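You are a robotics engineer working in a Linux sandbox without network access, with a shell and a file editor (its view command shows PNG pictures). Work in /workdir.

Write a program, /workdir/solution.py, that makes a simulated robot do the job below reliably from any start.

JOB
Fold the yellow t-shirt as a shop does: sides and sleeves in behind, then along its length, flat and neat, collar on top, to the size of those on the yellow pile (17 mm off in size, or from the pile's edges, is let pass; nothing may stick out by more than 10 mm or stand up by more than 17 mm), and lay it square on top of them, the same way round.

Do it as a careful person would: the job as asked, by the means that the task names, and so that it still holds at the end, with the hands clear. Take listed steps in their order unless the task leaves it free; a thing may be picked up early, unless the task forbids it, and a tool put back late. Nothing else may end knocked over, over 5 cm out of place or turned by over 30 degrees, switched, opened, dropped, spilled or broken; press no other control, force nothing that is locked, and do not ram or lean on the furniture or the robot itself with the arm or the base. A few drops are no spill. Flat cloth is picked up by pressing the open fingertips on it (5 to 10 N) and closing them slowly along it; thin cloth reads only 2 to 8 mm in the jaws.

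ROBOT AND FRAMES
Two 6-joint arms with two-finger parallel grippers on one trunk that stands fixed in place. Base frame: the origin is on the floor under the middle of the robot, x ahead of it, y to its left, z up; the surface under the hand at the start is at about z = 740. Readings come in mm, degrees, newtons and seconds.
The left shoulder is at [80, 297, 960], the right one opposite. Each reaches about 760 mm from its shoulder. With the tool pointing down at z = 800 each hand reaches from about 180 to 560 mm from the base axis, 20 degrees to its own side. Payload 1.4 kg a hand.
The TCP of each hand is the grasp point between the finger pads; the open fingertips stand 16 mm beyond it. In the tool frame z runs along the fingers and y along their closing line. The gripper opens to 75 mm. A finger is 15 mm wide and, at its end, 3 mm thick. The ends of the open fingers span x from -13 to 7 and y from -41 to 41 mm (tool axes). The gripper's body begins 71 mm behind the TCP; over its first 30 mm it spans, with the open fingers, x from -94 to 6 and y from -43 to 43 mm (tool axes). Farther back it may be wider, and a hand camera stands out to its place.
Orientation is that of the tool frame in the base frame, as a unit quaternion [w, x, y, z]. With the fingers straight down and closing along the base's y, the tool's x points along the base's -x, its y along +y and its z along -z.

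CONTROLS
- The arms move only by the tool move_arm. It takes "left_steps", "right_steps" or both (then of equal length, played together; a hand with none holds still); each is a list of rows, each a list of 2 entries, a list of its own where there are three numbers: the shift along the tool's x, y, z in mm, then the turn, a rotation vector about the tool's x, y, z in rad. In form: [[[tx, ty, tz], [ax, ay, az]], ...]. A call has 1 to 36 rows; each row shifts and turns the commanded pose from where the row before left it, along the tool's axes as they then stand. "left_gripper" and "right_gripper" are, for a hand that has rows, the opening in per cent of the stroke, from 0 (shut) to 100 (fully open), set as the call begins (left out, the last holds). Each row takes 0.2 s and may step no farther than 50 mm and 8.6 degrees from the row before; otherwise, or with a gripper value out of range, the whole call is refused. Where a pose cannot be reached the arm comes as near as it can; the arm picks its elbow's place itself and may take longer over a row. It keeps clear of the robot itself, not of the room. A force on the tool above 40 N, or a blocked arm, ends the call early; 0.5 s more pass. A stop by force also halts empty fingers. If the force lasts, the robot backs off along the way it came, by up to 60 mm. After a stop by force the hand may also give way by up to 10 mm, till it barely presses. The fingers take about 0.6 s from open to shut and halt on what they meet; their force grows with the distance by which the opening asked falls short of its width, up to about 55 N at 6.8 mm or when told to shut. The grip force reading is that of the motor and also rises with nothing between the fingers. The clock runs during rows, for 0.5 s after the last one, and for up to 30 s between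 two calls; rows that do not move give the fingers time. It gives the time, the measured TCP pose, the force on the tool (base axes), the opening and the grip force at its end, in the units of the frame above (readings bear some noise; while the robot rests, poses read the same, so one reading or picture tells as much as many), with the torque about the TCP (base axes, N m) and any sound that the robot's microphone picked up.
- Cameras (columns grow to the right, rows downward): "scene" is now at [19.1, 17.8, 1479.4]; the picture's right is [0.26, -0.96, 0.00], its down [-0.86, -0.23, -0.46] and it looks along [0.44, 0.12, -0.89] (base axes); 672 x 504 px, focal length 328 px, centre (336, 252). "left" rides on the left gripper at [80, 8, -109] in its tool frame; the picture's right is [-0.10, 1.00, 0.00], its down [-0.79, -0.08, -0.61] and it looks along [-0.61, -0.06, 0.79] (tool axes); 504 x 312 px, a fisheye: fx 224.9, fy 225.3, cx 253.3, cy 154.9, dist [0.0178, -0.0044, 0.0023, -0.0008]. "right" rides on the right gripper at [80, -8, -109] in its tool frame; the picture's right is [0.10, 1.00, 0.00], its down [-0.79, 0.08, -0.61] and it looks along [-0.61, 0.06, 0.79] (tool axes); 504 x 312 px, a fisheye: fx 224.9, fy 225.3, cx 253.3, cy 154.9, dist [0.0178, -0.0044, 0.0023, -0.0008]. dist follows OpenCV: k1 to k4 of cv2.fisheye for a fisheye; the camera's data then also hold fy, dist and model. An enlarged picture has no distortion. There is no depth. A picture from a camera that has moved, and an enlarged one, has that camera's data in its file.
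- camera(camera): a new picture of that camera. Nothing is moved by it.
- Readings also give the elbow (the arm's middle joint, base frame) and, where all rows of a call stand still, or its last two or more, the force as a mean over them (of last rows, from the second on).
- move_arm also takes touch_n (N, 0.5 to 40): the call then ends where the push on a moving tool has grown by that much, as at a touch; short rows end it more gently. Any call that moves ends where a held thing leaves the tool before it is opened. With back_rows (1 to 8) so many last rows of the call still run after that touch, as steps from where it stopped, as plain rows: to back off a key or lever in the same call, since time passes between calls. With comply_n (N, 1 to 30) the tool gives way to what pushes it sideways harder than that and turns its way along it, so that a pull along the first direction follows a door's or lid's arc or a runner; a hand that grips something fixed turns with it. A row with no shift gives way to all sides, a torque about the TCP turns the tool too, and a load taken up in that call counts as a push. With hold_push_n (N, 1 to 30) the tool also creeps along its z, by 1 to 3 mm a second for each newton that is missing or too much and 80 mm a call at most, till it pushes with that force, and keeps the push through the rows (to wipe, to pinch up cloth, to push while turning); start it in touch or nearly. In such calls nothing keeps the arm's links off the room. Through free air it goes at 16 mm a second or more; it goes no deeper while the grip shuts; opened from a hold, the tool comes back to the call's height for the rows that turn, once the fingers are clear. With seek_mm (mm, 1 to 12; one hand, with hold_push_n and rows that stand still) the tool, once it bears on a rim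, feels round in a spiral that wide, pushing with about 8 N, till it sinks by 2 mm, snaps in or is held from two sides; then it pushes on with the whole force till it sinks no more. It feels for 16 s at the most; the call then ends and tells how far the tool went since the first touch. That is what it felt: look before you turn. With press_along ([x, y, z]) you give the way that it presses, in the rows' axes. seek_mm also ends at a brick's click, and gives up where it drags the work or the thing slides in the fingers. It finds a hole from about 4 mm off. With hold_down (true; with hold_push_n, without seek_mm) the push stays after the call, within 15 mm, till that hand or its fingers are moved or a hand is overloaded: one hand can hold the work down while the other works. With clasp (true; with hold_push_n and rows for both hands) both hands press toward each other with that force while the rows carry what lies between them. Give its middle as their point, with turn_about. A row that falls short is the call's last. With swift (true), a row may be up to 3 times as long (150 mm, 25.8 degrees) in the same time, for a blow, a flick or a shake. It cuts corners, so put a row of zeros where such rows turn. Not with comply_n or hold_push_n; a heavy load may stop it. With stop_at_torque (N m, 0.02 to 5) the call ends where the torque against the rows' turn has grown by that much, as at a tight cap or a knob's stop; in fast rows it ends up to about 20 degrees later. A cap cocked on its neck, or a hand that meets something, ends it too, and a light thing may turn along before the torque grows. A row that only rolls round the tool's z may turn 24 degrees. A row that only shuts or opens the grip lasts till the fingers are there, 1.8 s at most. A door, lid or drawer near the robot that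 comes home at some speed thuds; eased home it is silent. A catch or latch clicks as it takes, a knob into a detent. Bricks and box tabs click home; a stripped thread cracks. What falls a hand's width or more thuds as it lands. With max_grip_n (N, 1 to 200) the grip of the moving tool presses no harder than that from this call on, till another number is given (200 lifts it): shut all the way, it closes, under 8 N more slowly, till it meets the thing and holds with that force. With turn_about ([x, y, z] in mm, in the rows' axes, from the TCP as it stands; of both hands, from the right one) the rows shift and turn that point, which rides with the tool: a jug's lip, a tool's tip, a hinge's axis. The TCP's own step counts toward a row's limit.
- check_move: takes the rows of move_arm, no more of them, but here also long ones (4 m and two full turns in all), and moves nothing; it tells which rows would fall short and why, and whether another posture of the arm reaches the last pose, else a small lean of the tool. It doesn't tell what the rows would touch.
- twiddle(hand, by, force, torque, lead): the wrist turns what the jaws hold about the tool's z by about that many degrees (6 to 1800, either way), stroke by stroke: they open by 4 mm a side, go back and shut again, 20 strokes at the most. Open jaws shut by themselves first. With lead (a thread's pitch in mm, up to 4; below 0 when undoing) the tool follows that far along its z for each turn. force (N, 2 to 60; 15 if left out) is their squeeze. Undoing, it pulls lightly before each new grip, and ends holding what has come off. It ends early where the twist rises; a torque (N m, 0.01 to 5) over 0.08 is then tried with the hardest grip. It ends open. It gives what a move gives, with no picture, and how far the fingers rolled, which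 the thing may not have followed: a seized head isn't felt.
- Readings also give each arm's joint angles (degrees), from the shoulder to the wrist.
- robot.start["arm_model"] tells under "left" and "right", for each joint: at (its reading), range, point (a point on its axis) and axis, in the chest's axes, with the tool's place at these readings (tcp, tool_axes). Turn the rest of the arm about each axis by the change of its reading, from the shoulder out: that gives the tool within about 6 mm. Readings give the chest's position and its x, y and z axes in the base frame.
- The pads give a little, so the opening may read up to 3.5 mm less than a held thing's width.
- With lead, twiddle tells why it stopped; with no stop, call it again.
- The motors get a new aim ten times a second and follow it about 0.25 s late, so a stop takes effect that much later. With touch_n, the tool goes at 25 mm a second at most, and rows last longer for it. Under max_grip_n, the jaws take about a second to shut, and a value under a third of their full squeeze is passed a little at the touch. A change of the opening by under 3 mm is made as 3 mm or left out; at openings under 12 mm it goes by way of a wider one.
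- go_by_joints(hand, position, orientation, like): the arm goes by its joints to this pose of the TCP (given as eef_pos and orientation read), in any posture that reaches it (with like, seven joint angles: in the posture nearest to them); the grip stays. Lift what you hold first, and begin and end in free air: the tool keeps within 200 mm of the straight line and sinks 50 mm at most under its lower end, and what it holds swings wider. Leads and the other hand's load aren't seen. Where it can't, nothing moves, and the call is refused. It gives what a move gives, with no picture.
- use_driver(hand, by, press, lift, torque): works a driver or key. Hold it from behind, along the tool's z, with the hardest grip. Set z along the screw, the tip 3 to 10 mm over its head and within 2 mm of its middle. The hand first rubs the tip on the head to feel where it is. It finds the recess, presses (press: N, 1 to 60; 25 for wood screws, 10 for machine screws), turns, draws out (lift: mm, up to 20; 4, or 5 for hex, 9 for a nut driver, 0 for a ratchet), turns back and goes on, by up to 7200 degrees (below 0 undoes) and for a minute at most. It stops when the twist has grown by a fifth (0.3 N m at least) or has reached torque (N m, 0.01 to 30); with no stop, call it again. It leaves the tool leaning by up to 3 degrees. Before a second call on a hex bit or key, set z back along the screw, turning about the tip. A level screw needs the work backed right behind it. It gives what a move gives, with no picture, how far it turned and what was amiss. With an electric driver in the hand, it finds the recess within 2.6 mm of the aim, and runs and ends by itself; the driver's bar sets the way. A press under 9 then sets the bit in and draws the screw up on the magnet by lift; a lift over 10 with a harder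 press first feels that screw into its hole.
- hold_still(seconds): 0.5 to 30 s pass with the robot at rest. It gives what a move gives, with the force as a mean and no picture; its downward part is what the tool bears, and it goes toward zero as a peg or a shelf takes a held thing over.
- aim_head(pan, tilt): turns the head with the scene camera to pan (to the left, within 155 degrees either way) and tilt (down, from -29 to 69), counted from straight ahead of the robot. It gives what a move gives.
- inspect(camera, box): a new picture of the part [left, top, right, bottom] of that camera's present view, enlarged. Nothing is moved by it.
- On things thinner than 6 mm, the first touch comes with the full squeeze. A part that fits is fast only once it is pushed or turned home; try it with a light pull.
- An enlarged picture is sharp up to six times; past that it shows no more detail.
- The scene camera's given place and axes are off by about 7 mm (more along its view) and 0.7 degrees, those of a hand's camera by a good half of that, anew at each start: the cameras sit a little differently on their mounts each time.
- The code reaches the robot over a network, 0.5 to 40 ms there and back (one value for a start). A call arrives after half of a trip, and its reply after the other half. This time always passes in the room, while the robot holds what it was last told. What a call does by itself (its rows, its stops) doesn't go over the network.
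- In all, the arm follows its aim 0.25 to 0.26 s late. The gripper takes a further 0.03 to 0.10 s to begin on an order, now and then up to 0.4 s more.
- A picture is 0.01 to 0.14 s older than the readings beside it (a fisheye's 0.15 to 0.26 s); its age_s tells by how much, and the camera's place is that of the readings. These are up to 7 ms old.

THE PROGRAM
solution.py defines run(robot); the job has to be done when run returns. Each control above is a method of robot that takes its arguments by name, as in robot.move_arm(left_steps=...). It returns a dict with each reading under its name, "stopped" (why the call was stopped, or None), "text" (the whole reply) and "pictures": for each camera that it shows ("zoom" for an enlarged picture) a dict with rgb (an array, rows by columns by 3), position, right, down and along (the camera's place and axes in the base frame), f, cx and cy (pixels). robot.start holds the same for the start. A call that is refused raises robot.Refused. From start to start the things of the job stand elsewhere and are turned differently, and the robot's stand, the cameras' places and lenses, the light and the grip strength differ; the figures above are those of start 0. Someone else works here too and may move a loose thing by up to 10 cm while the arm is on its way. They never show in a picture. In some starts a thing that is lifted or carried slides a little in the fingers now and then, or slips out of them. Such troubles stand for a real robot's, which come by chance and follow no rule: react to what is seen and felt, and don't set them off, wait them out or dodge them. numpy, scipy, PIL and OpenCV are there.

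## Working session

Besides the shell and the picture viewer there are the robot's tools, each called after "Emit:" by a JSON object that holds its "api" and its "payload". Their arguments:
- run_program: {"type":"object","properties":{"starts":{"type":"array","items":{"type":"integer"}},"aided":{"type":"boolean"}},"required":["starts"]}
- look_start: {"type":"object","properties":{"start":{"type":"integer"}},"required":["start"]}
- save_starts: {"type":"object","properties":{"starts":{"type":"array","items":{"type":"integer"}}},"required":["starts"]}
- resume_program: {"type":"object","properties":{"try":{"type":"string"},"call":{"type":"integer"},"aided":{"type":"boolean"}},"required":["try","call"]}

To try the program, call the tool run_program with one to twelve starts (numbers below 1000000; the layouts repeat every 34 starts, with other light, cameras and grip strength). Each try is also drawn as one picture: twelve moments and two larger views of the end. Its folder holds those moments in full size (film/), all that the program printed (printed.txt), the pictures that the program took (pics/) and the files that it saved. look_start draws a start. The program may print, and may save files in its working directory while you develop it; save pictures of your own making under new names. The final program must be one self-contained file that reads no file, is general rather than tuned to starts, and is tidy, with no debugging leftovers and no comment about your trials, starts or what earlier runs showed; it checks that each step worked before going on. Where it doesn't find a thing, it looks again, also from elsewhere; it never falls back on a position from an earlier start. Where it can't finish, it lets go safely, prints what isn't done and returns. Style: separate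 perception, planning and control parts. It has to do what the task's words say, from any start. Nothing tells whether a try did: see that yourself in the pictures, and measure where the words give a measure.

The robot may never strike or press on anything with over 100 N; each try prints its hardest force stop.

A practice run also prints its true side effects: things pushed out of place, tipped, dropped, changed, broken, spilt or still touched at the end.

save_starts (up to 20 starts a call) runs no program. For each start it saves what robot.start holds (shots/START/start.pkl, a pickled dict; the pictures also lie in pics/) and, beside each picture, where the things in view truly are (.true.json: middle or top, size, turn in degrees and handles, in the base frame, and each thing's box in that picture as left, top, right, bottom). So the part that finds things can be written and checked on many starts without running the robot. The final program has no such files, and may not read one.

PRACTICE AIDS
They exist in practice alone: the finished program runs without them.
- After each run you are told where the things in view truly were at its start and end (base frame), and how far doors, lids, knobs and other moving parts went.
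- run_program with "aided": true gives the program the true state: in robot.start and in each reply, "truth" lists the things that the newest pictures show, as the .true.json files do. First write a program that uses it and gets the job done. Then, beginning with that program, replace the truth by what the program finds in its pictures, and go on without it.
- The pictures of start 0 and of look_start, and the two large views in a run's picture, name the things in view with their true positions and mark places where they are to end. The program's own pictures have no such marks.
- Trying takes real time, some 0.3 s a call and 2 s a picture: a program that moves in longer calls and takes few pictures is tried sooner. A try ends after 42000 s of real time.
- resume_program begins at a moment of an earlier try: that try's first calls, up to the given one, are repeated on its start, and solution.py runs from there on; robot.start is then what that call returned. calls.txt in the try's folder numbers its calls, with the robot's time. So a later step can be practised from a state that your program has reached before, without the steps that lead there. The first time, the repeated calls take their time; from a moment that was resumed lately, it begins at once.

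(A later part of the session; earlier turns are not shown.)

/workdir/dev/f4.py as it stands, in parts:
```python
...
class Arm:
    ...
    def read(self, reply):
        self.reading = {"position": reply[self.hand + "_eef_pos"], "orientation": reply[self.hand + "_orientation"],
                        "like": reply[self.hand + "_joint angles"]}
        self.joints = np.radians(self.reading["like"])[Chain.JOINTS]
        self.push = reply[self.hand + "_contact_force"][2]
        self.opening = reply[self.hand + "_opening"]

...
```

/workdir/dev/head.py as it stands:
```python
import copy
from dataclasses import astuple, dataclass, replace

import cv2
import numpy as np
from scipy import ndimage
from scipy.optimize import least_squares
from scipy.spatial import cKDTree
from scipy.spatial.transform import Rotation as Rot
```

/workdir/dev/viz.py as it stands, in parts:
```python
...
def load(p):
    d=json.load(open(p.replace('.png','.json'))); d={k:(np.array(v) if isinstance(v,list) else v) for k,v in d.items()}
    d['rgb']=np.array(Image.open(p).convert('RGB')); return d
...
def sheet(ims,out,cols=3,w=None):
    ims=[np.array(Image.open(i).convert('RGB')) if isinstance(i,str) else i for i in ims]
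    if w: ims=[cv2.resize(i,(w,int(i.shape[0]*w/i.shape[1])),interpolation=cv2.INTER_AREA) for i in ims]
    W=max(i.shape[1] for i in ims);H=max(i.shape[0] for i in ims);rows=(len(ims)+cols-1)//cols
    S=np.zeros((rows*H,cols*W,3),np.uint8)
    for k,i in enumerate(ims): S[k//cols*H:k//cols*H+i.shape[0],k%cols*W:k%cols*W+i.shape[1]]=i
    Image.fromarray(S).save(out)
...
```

View /tmp/a.png

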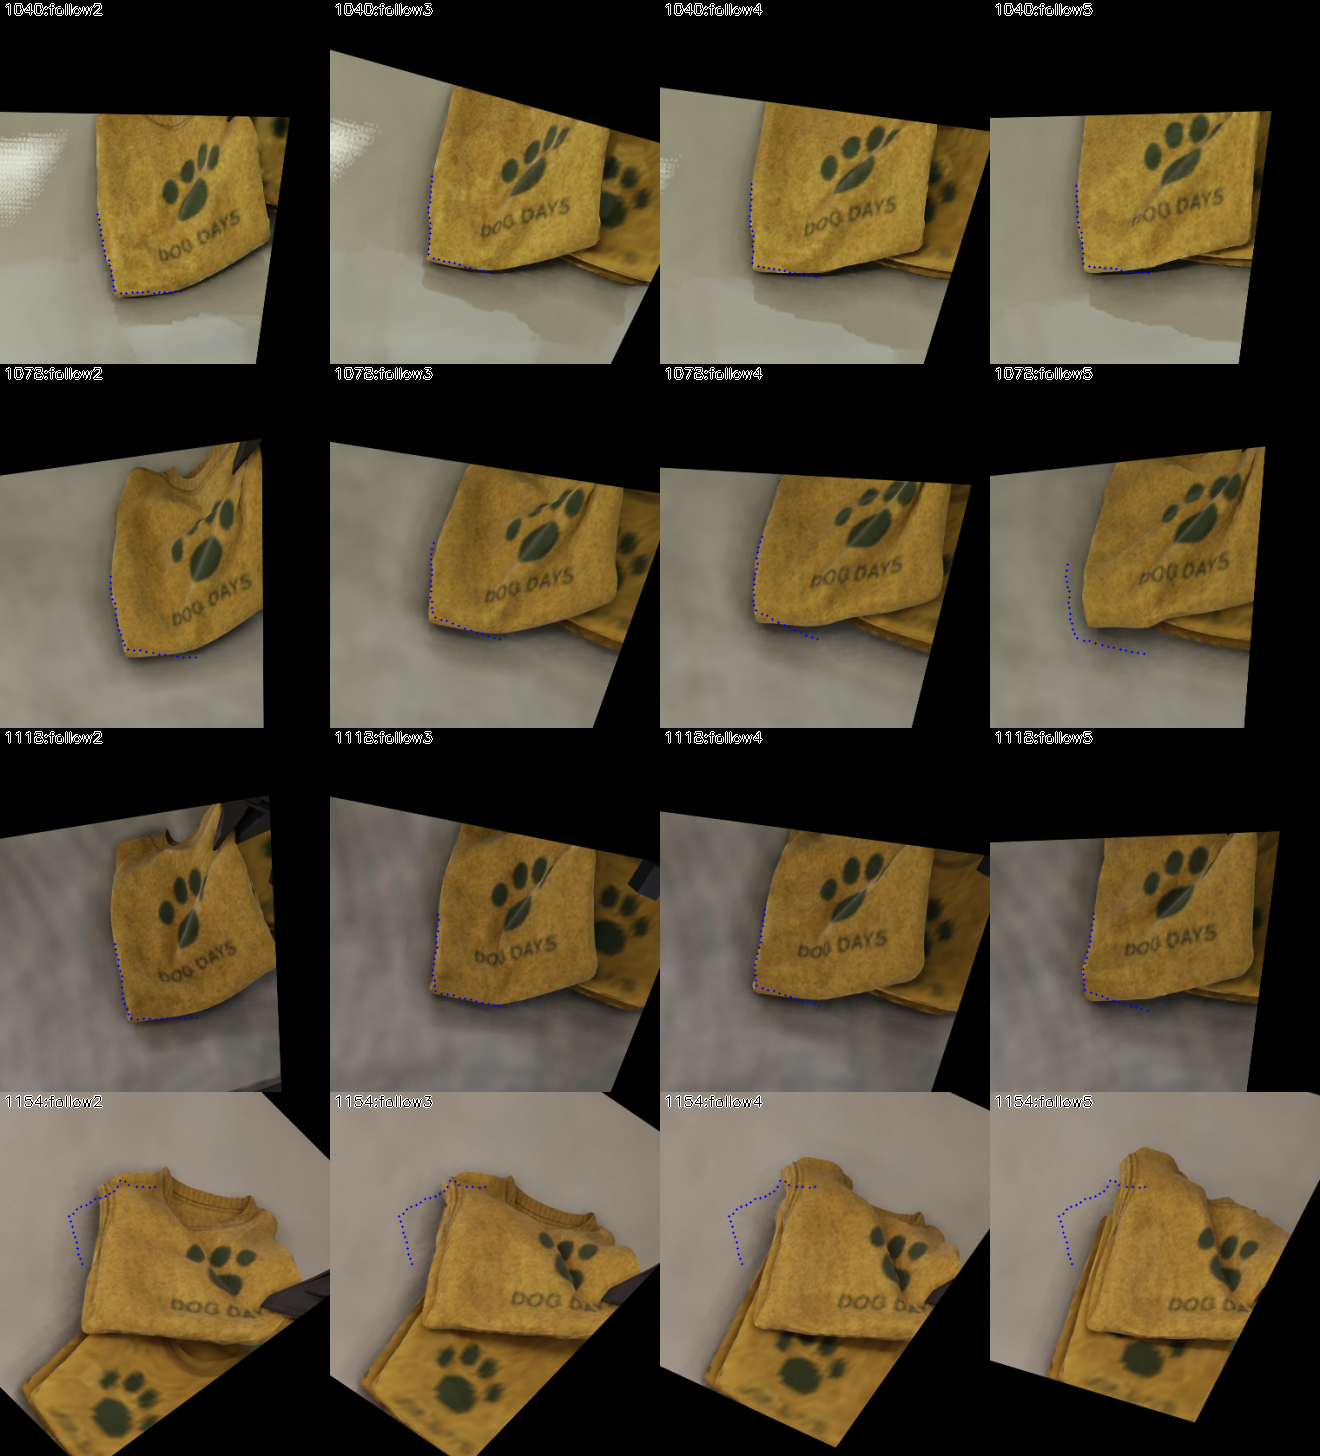

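```bash
cd /workdir/runs; python3 - <<'E'
import glob,re,ast
for run in ('025','026','030'):
    for d in sorted(glob.glob(f'{run}_start*'),key=lambda p:int(p.split('start')[-1])):
        T=None; out=[]; last=None
        for l in open(d+'/log.txt'):
            m=re.match(r'\s+TRUTH top (\d+)',l)
            if m: T=int(m.group(1))
            m=re.match(r'(2|3|5|7|folded on one side|folded on both sides|folded):',l)
            if m: out.append(f"{m.group(1)[-5:]}:{T-740}")
        print(d,' '.join(out[:4]),'end',T-782)
E
cd ../dev; cat lib.py | head -40; ls ../runs/026_start462/*.h; cat stereo.py | head -50
```

```text
025_start44 2:29 3:32 5:45 7:39 end 33
025_start88 2:32 3:31 5:46 7:44 end 52
025_start126 2:28 3:29 5:50 7:48 end 47
025_start166 2:26 3:33 5:42 7:46 end 48
025_start202 2:27 3:33 5:39 7:38 end 47
025_start206 2:22 3:37 5:44 7:45 end 35
025_start257 2:23 3:27 5:41 7:40 end 39
025_start272 2:29 3:30 5:40 7:38 end 37
025_start311 2:24 3:30 5:37 7:47 end 36
025_start354 2:27 3:37 5:74 7:71 end 61
025_start390 2:27 3:26 5:42 7:42 end 37
025_start425 2:28 3:35 5:50 7:49 end 43
026_start462 2:27 3:34 5:44 7:43 end 48
026_start508 2:22 3:46 5:39 7:43 end 47
026_start534 2:26 3:29 5:39 7:42 end 40
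026_start551 2:25 3:37 5:43 7:45 end 42
026_start590 2:29 3:28 5:45 7:46 end 36
026_start637 2:27 3:38 5:37 7:37 end 37
026_start651 2:26 3:31 5:42 7:41 end 53
026_start696 2:27 3:46 5:46 7:46 end 41
026_start731 2:26 3:37 5:46 7:43 end 39
026_start751 2:30 3:31 5:37 7:39 end 48
026_start804 2:29 3:39 5:50 7:44 end 43
026_start844 2:38 3:36 5:37 7:43 end 36
030_start1040  side:30 sides:37 olded:36 olded:37 end 35
030_start1078  side:26 sides:30 olded:44 olded:45 end 41
030_start1118  side:26 sides:29 olded:44 olded:41 end 41
030_start1154  side:32 sides:33 olded:44 olded:44 end 38
030_start1170  side:33 sides:49 olded:47 olded:47 end 33
030_start1200  side:32 sides:44 olded:58 olded:50 end 8
030_start1231  side:25 sides:29 olded:43 olded:41 end 39
030_start1258  side:32 sides:44 olded:41 olded:42 end 40
030_start1309  side:29 sides:30 olded:39 olded:41 end 37
030_start1331  side:29 sides:29 olded:45 olded:40 end 37
030_start1376  side:25 sides:35 olded:43 olded:38 end 34
030_start1413  side:28 sides:40 olded:56 olded:55 end 47
import sys,os,glob,json,re,pickle
os.makedirs('/tmp/work',exist_ok=True); os.chdir('/tmp/work'); open('log.txt','w')
for _f in ('f1','f2','f3','f4','f5','dbg2'): exec(compile(open(f'/workdir/dev/{_f}.py').read(),_f+'.py','exec'))
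sys.path.insert(0,'/workdir/dev')
from viz import sheet, load
def cam(f): return Camera(load(f))
def camd(d):
    c=Camera.__new__(Camera); c.__dict__.update(d); return c
def runs(run): return sorted(glob.glob(f'/workdir/runs/{run}_start*'),key=lambda p:int(p.split('start')[-1].split('_')[0]))
piles={11:(409,-442,-17),24:(532,-420,-20)}
for _s in range(34):
    _t=[x for x in json.load(open(f'/workdir/shots/{_s}/pics/000_scene.true.json'))['things'] if 'folded' in x['name']]
    if _t: _t=max(_t,key=lambda x:x['centre'][2]); piles[_s]=(*_t['centre'][:2],_t['yaw']+90)
../runs/026_start462/survey_6.pkl.h
"""stereo.py RUN name [starts]: true top view and height map from the survey pair"""
import sys,glob,pickle,re,os,numpy as np,cv2
exec(open('/workdir/dev/head.py').read()); exec(open('/workdir/dev/per.py').read())
from viz import sheet
def cam(d):
    c=Camera.__new__(Camera); c.__dict__.update(d); return c
from viz import load
def heights(path):
    o,a,z0,shots=pickle.load(open(path,'rb')); P=Frame(o,a); hands=list(map(cam,shots)); d=os.path.dirname(path); z0+=745
    zooms=[load(f) for f in sorted(glob.glob(d+'/pics/*zoom.png'))]
    k=[i for i,z in enumerate(zooms) if z['rgb'].shape==hands[0].rgb.shape and (z['rgb']==hands[0].rgb).all()][0]
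    cands=[Camera(z) for z in zooms[:k] if z['position'][2]>1400][-2:]
    S=min(cands[::-1],key=lambda c:round(np.linalg.norm(c.project(np.r_[P.at(112,0),z0])-(336,252))/60))
    scene,S,hands=S,hands[0],hands[1:]
    u,v=np.arange(270,-40,-1.0),np.arange(140,-140,-1.0); xy=P.at(*np.meshgrid(u,v,indexing='ij'))
    def top(c,im,z):
        px=c.project(np.dstack([xy,np.broadcast_to(z,xy.shape[:2])])).astype(np.float32); return cv2.remap(im,px[...,0],px[...,1],cv2.INTER_LINEAR)
    def tex(c):
        g=np.log(c.rgb[...,:2].astype(np.float32).sum(2)+20); g=cv2.GaussianBlur(g,(0,0),1.0)-cv2.GaussianBlur(g,(0,0),5)
        return g/np.sqrt(cv2.GaussianBlur(g*g,(0,0),6)+2e-5)*cv2.erode((c.rgb.max(2)>62).astype(np.uint8),np.ones((9,9),np.uint8))
    ts=tex(S); base=top(S,ts,z0); out=[]
    for B in hands:
        tb=tex(B); im=top(B,tb,z0); M=[]
        for r in range(50,265,12):
            for c in range(50,232,12):
                sc=cv2.matchTemplate(im[r-46:r+46,c-46:c+46],base[r-12:r+12,c-12:c+12],cv2.TM_CCOEFF_NORMED); _,m,_,(x,y)=cv2.minMaxLoc(sc)
                if m>0.5: M.append((*P.at(u[r],v[c]),*P.at(u[r]-(y-34),v[c]-(x-34))))
        M=np.array(M).reshape(-1,4); piv=np.r_[P.at(112,0),z0]
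        rs=np.c_[M[:,:2],np.full(len(M),z0)]-S.position; rb=np.c_[M[:,2:],np.full(len(M),z0)]-B.position; rb=rb@B.axes
        def res(x):
            C=B.moved(x*[1,1,1,.01,.01,.01],piv); w=rb@C.axes.T; n=np.cross(rs,w); n/=np.linalg.norm(n,axis=1,keepdims=True)
            d=C.position-S.position; t=(np.cross(d,w)*n).sum(1)/(np.cross(rs,w)*n).sum(1); z=S.position[2]+t*rs[:,2]
            rob=lambda e:np.sign(e)*fs*np.sqrt(np.log1p((e/fs)**2))
            return np.r_[rob(n@d/0.5*90/np.linalg.norm(d)),rob((z-z0)/60),x/[4,4,4,.6,.6,.6]]
        x=np.zeros(6)
        for fs in (3,1.5,0.7): x=least_squares(res,x).x
        out.append((B.moved(x*[1,1,1,.01,.01,.01],piv),tb,(np.abs(res(x)[:len(M)])<2).sum()))
    zs=z0+np.arange(-45,50,1.25)
    def ncc(x,y,s=3.5):
        f=lambda t:cv2.GaussianBlur(t,(0,0),s); return f(x*y)/np.sqrt(f(x*x)*f(y*y)+1e-2)
    Vs=[np.array([ncc(top(S,ts,z),top(B,tb,z)) for z in zs]) for B,tb,_ in out]
    sh=0; V=Vs[0]; cost=(1-V).astype(np.float32); tot=np.zeros_like(cost)
    for ax in (1,2):
        for fl in (1,-1):
            c=np.moveaxis(cost,ax,0)[::fl]; L=c.copy()
                p=L[i-1]; m=p.min(0); q=np.minimum(p,m+3.0); q[1:]=np.minimum(q[1:],p[:-1]+.15); q[:-1]=np.minimum(q[:-1],p[1:]+.15); L[i]+=q-m
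            tot+=np.moveaxis(L[::fl],0,ax)
    k=tot.argmin(0); Z=cv2.medianBlur(zs[k].astype(np.float32),5); conf=np.take_along_axis(V,k[None],0)[0]
    return P,Z,conf,top(scene,scene.rgb,z0),u,v
```

```bash
cd /workdir/dev; python3 - <<'E'
import glob,pickle,numpy as np,cv2,re
exec(open('/workdir/dev/head.py').read()); exec(open('/workdir/dev/per.py').read())
from viz import sheet
ims=[]
for f in sorted(glob.glob('/workdir/runs/026_start*/survey_6.pkl.h')):
    x=pickle.load(open(f,'rb'))
    P,Z,conf,im,u,v=x
    T=[int(m) for m in re.findall(r'TRUTH top (\d+)',open(f.rsplit('/',1)[0]+'/log.txt').read())][-1]
    core=Z[60:255,55:225]; top=np.percentile(core,99.5); med=np.median(core)
    c=cv2.applyColorMap(np.clip((Z-med+20)*255/40,0,255).astype(np.uint8),cv2.COLORMAP_JET)[...,::-1].copy()
    c[conf<0.3]//=2
    both=np.hstack([im,c]); cv2.putText(both,f"{f.split('start')[1][:3]} top {T-782} over med {top-med:.0f}",(3,14),0,.5,(0,0,0),2)
    ims.append(both)
sheet(ims,'/tmp/a.png',3)
E
```

```text
Traceback (most recent call last):
  File "<stdin>", line 7, in <module>
ValueError: not enough values to unpack (expected 6, got 3)
```

View /tmp/a.png

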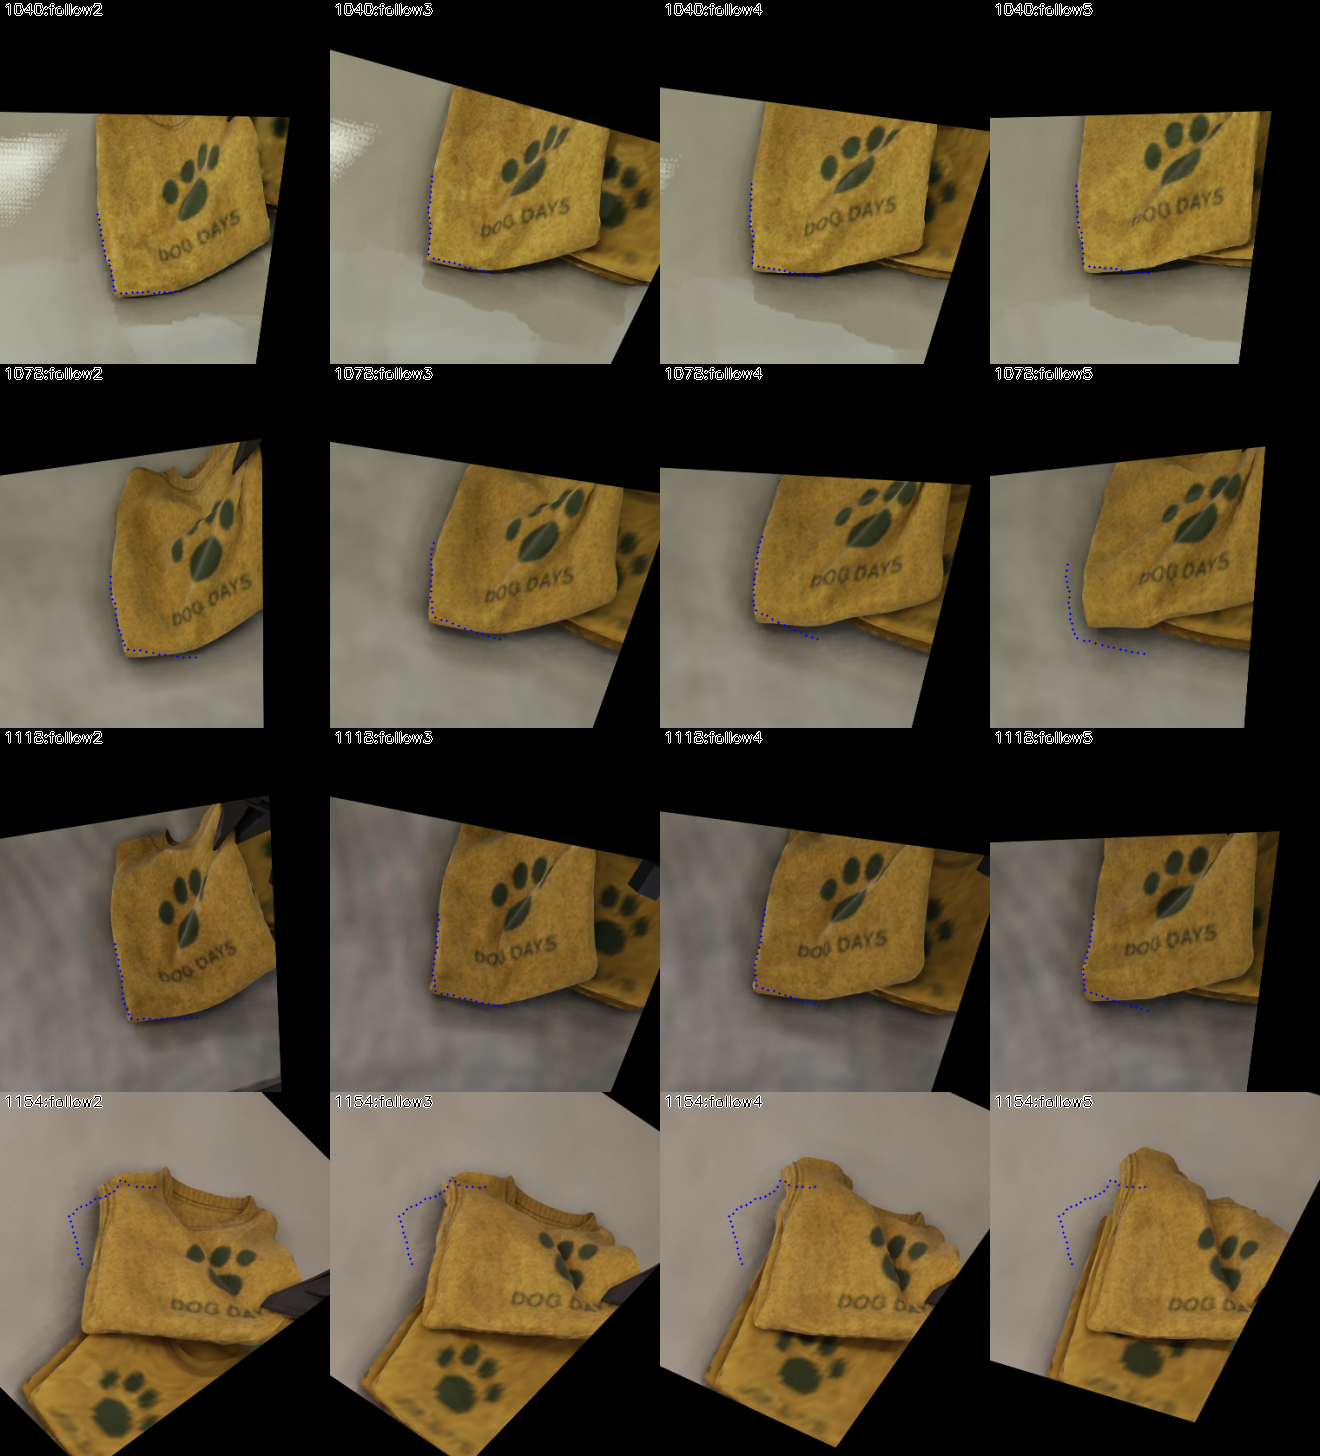

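```bash
cd /workdir/dev; tail -12 stereo.py | cut -c1-260; python3 - <<'E'
import glob,pickle,numpy as np,cv2,re
from viz import sheet
ims=[]
for f in sorted(glob.glob('/workdir/runs/026_start*/survey_6.pkl.h')):
    x=pickle.load(open(f,'rb'))
    Z,conf,im=x
    T=[int(m) for m in re.findall(r'TRUTH top (\d+)',open(f.rsplit('/',1)[0]+'/log.txt').read())][-1]
    core=Z[60:255,55:225]; top=np.percentile(core,99.5); med=np.median(core)
    c=cv2.applyColorMap(np.clip((Z-med+20)*255/40,0,255).astype(np.uint8),cv2.COLORMAP_JET)[...,::-1].copy()
    c[conf<0.3]//=2
    both=np.hstack([im,c]); cv2.putText(both,f"{f.split('start')[1][:3]} top {T-782} over med {top-med:.0f}",(3,14),0,.5,(0,0,0),2)
    ims.append(both)
sheet(ims,'/tmp/h.png',3)
E
```

```text
    ims=[]
    for r in runs:
        for name in sys.argv[2].split(','):
            f=f'{r}/survey_{name}.pkl'
            if not os.path.exists(f): continue
            if not os.path.exists(f+'.h'): P,Z,conf,rgb,u,v=heights(f); pickle.dump((Z,conf,rgb),open(f+'.h','wb'))
            Z,conf,rgb=pickle.load(open(f+'.h','rb')); rgb=rgb.copy()
            ok=(cv2.GaussianBlur(conf,(0,0),3)>0.25); med=np.median(Z[90:230,80:200])
            hm=cv2.applyColorMap(np.clip((Z-med+25)*255/50,0,255).astype(np.uint8),cv2.COLORMAP_JET)[...,::-1].copy(); hm[~ok]=60
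            for t in (rgb,hm): cv2.putText(t,f"{r.split('start')[-1]}:{name} med {med:.0f}",(3,14),0,.5,(255,255,255),1)
            ims+=[rgb,hm]
    sheet(ims,'/tmp/a.png',6 if len(sys.argv[2])==1 else 4)
```

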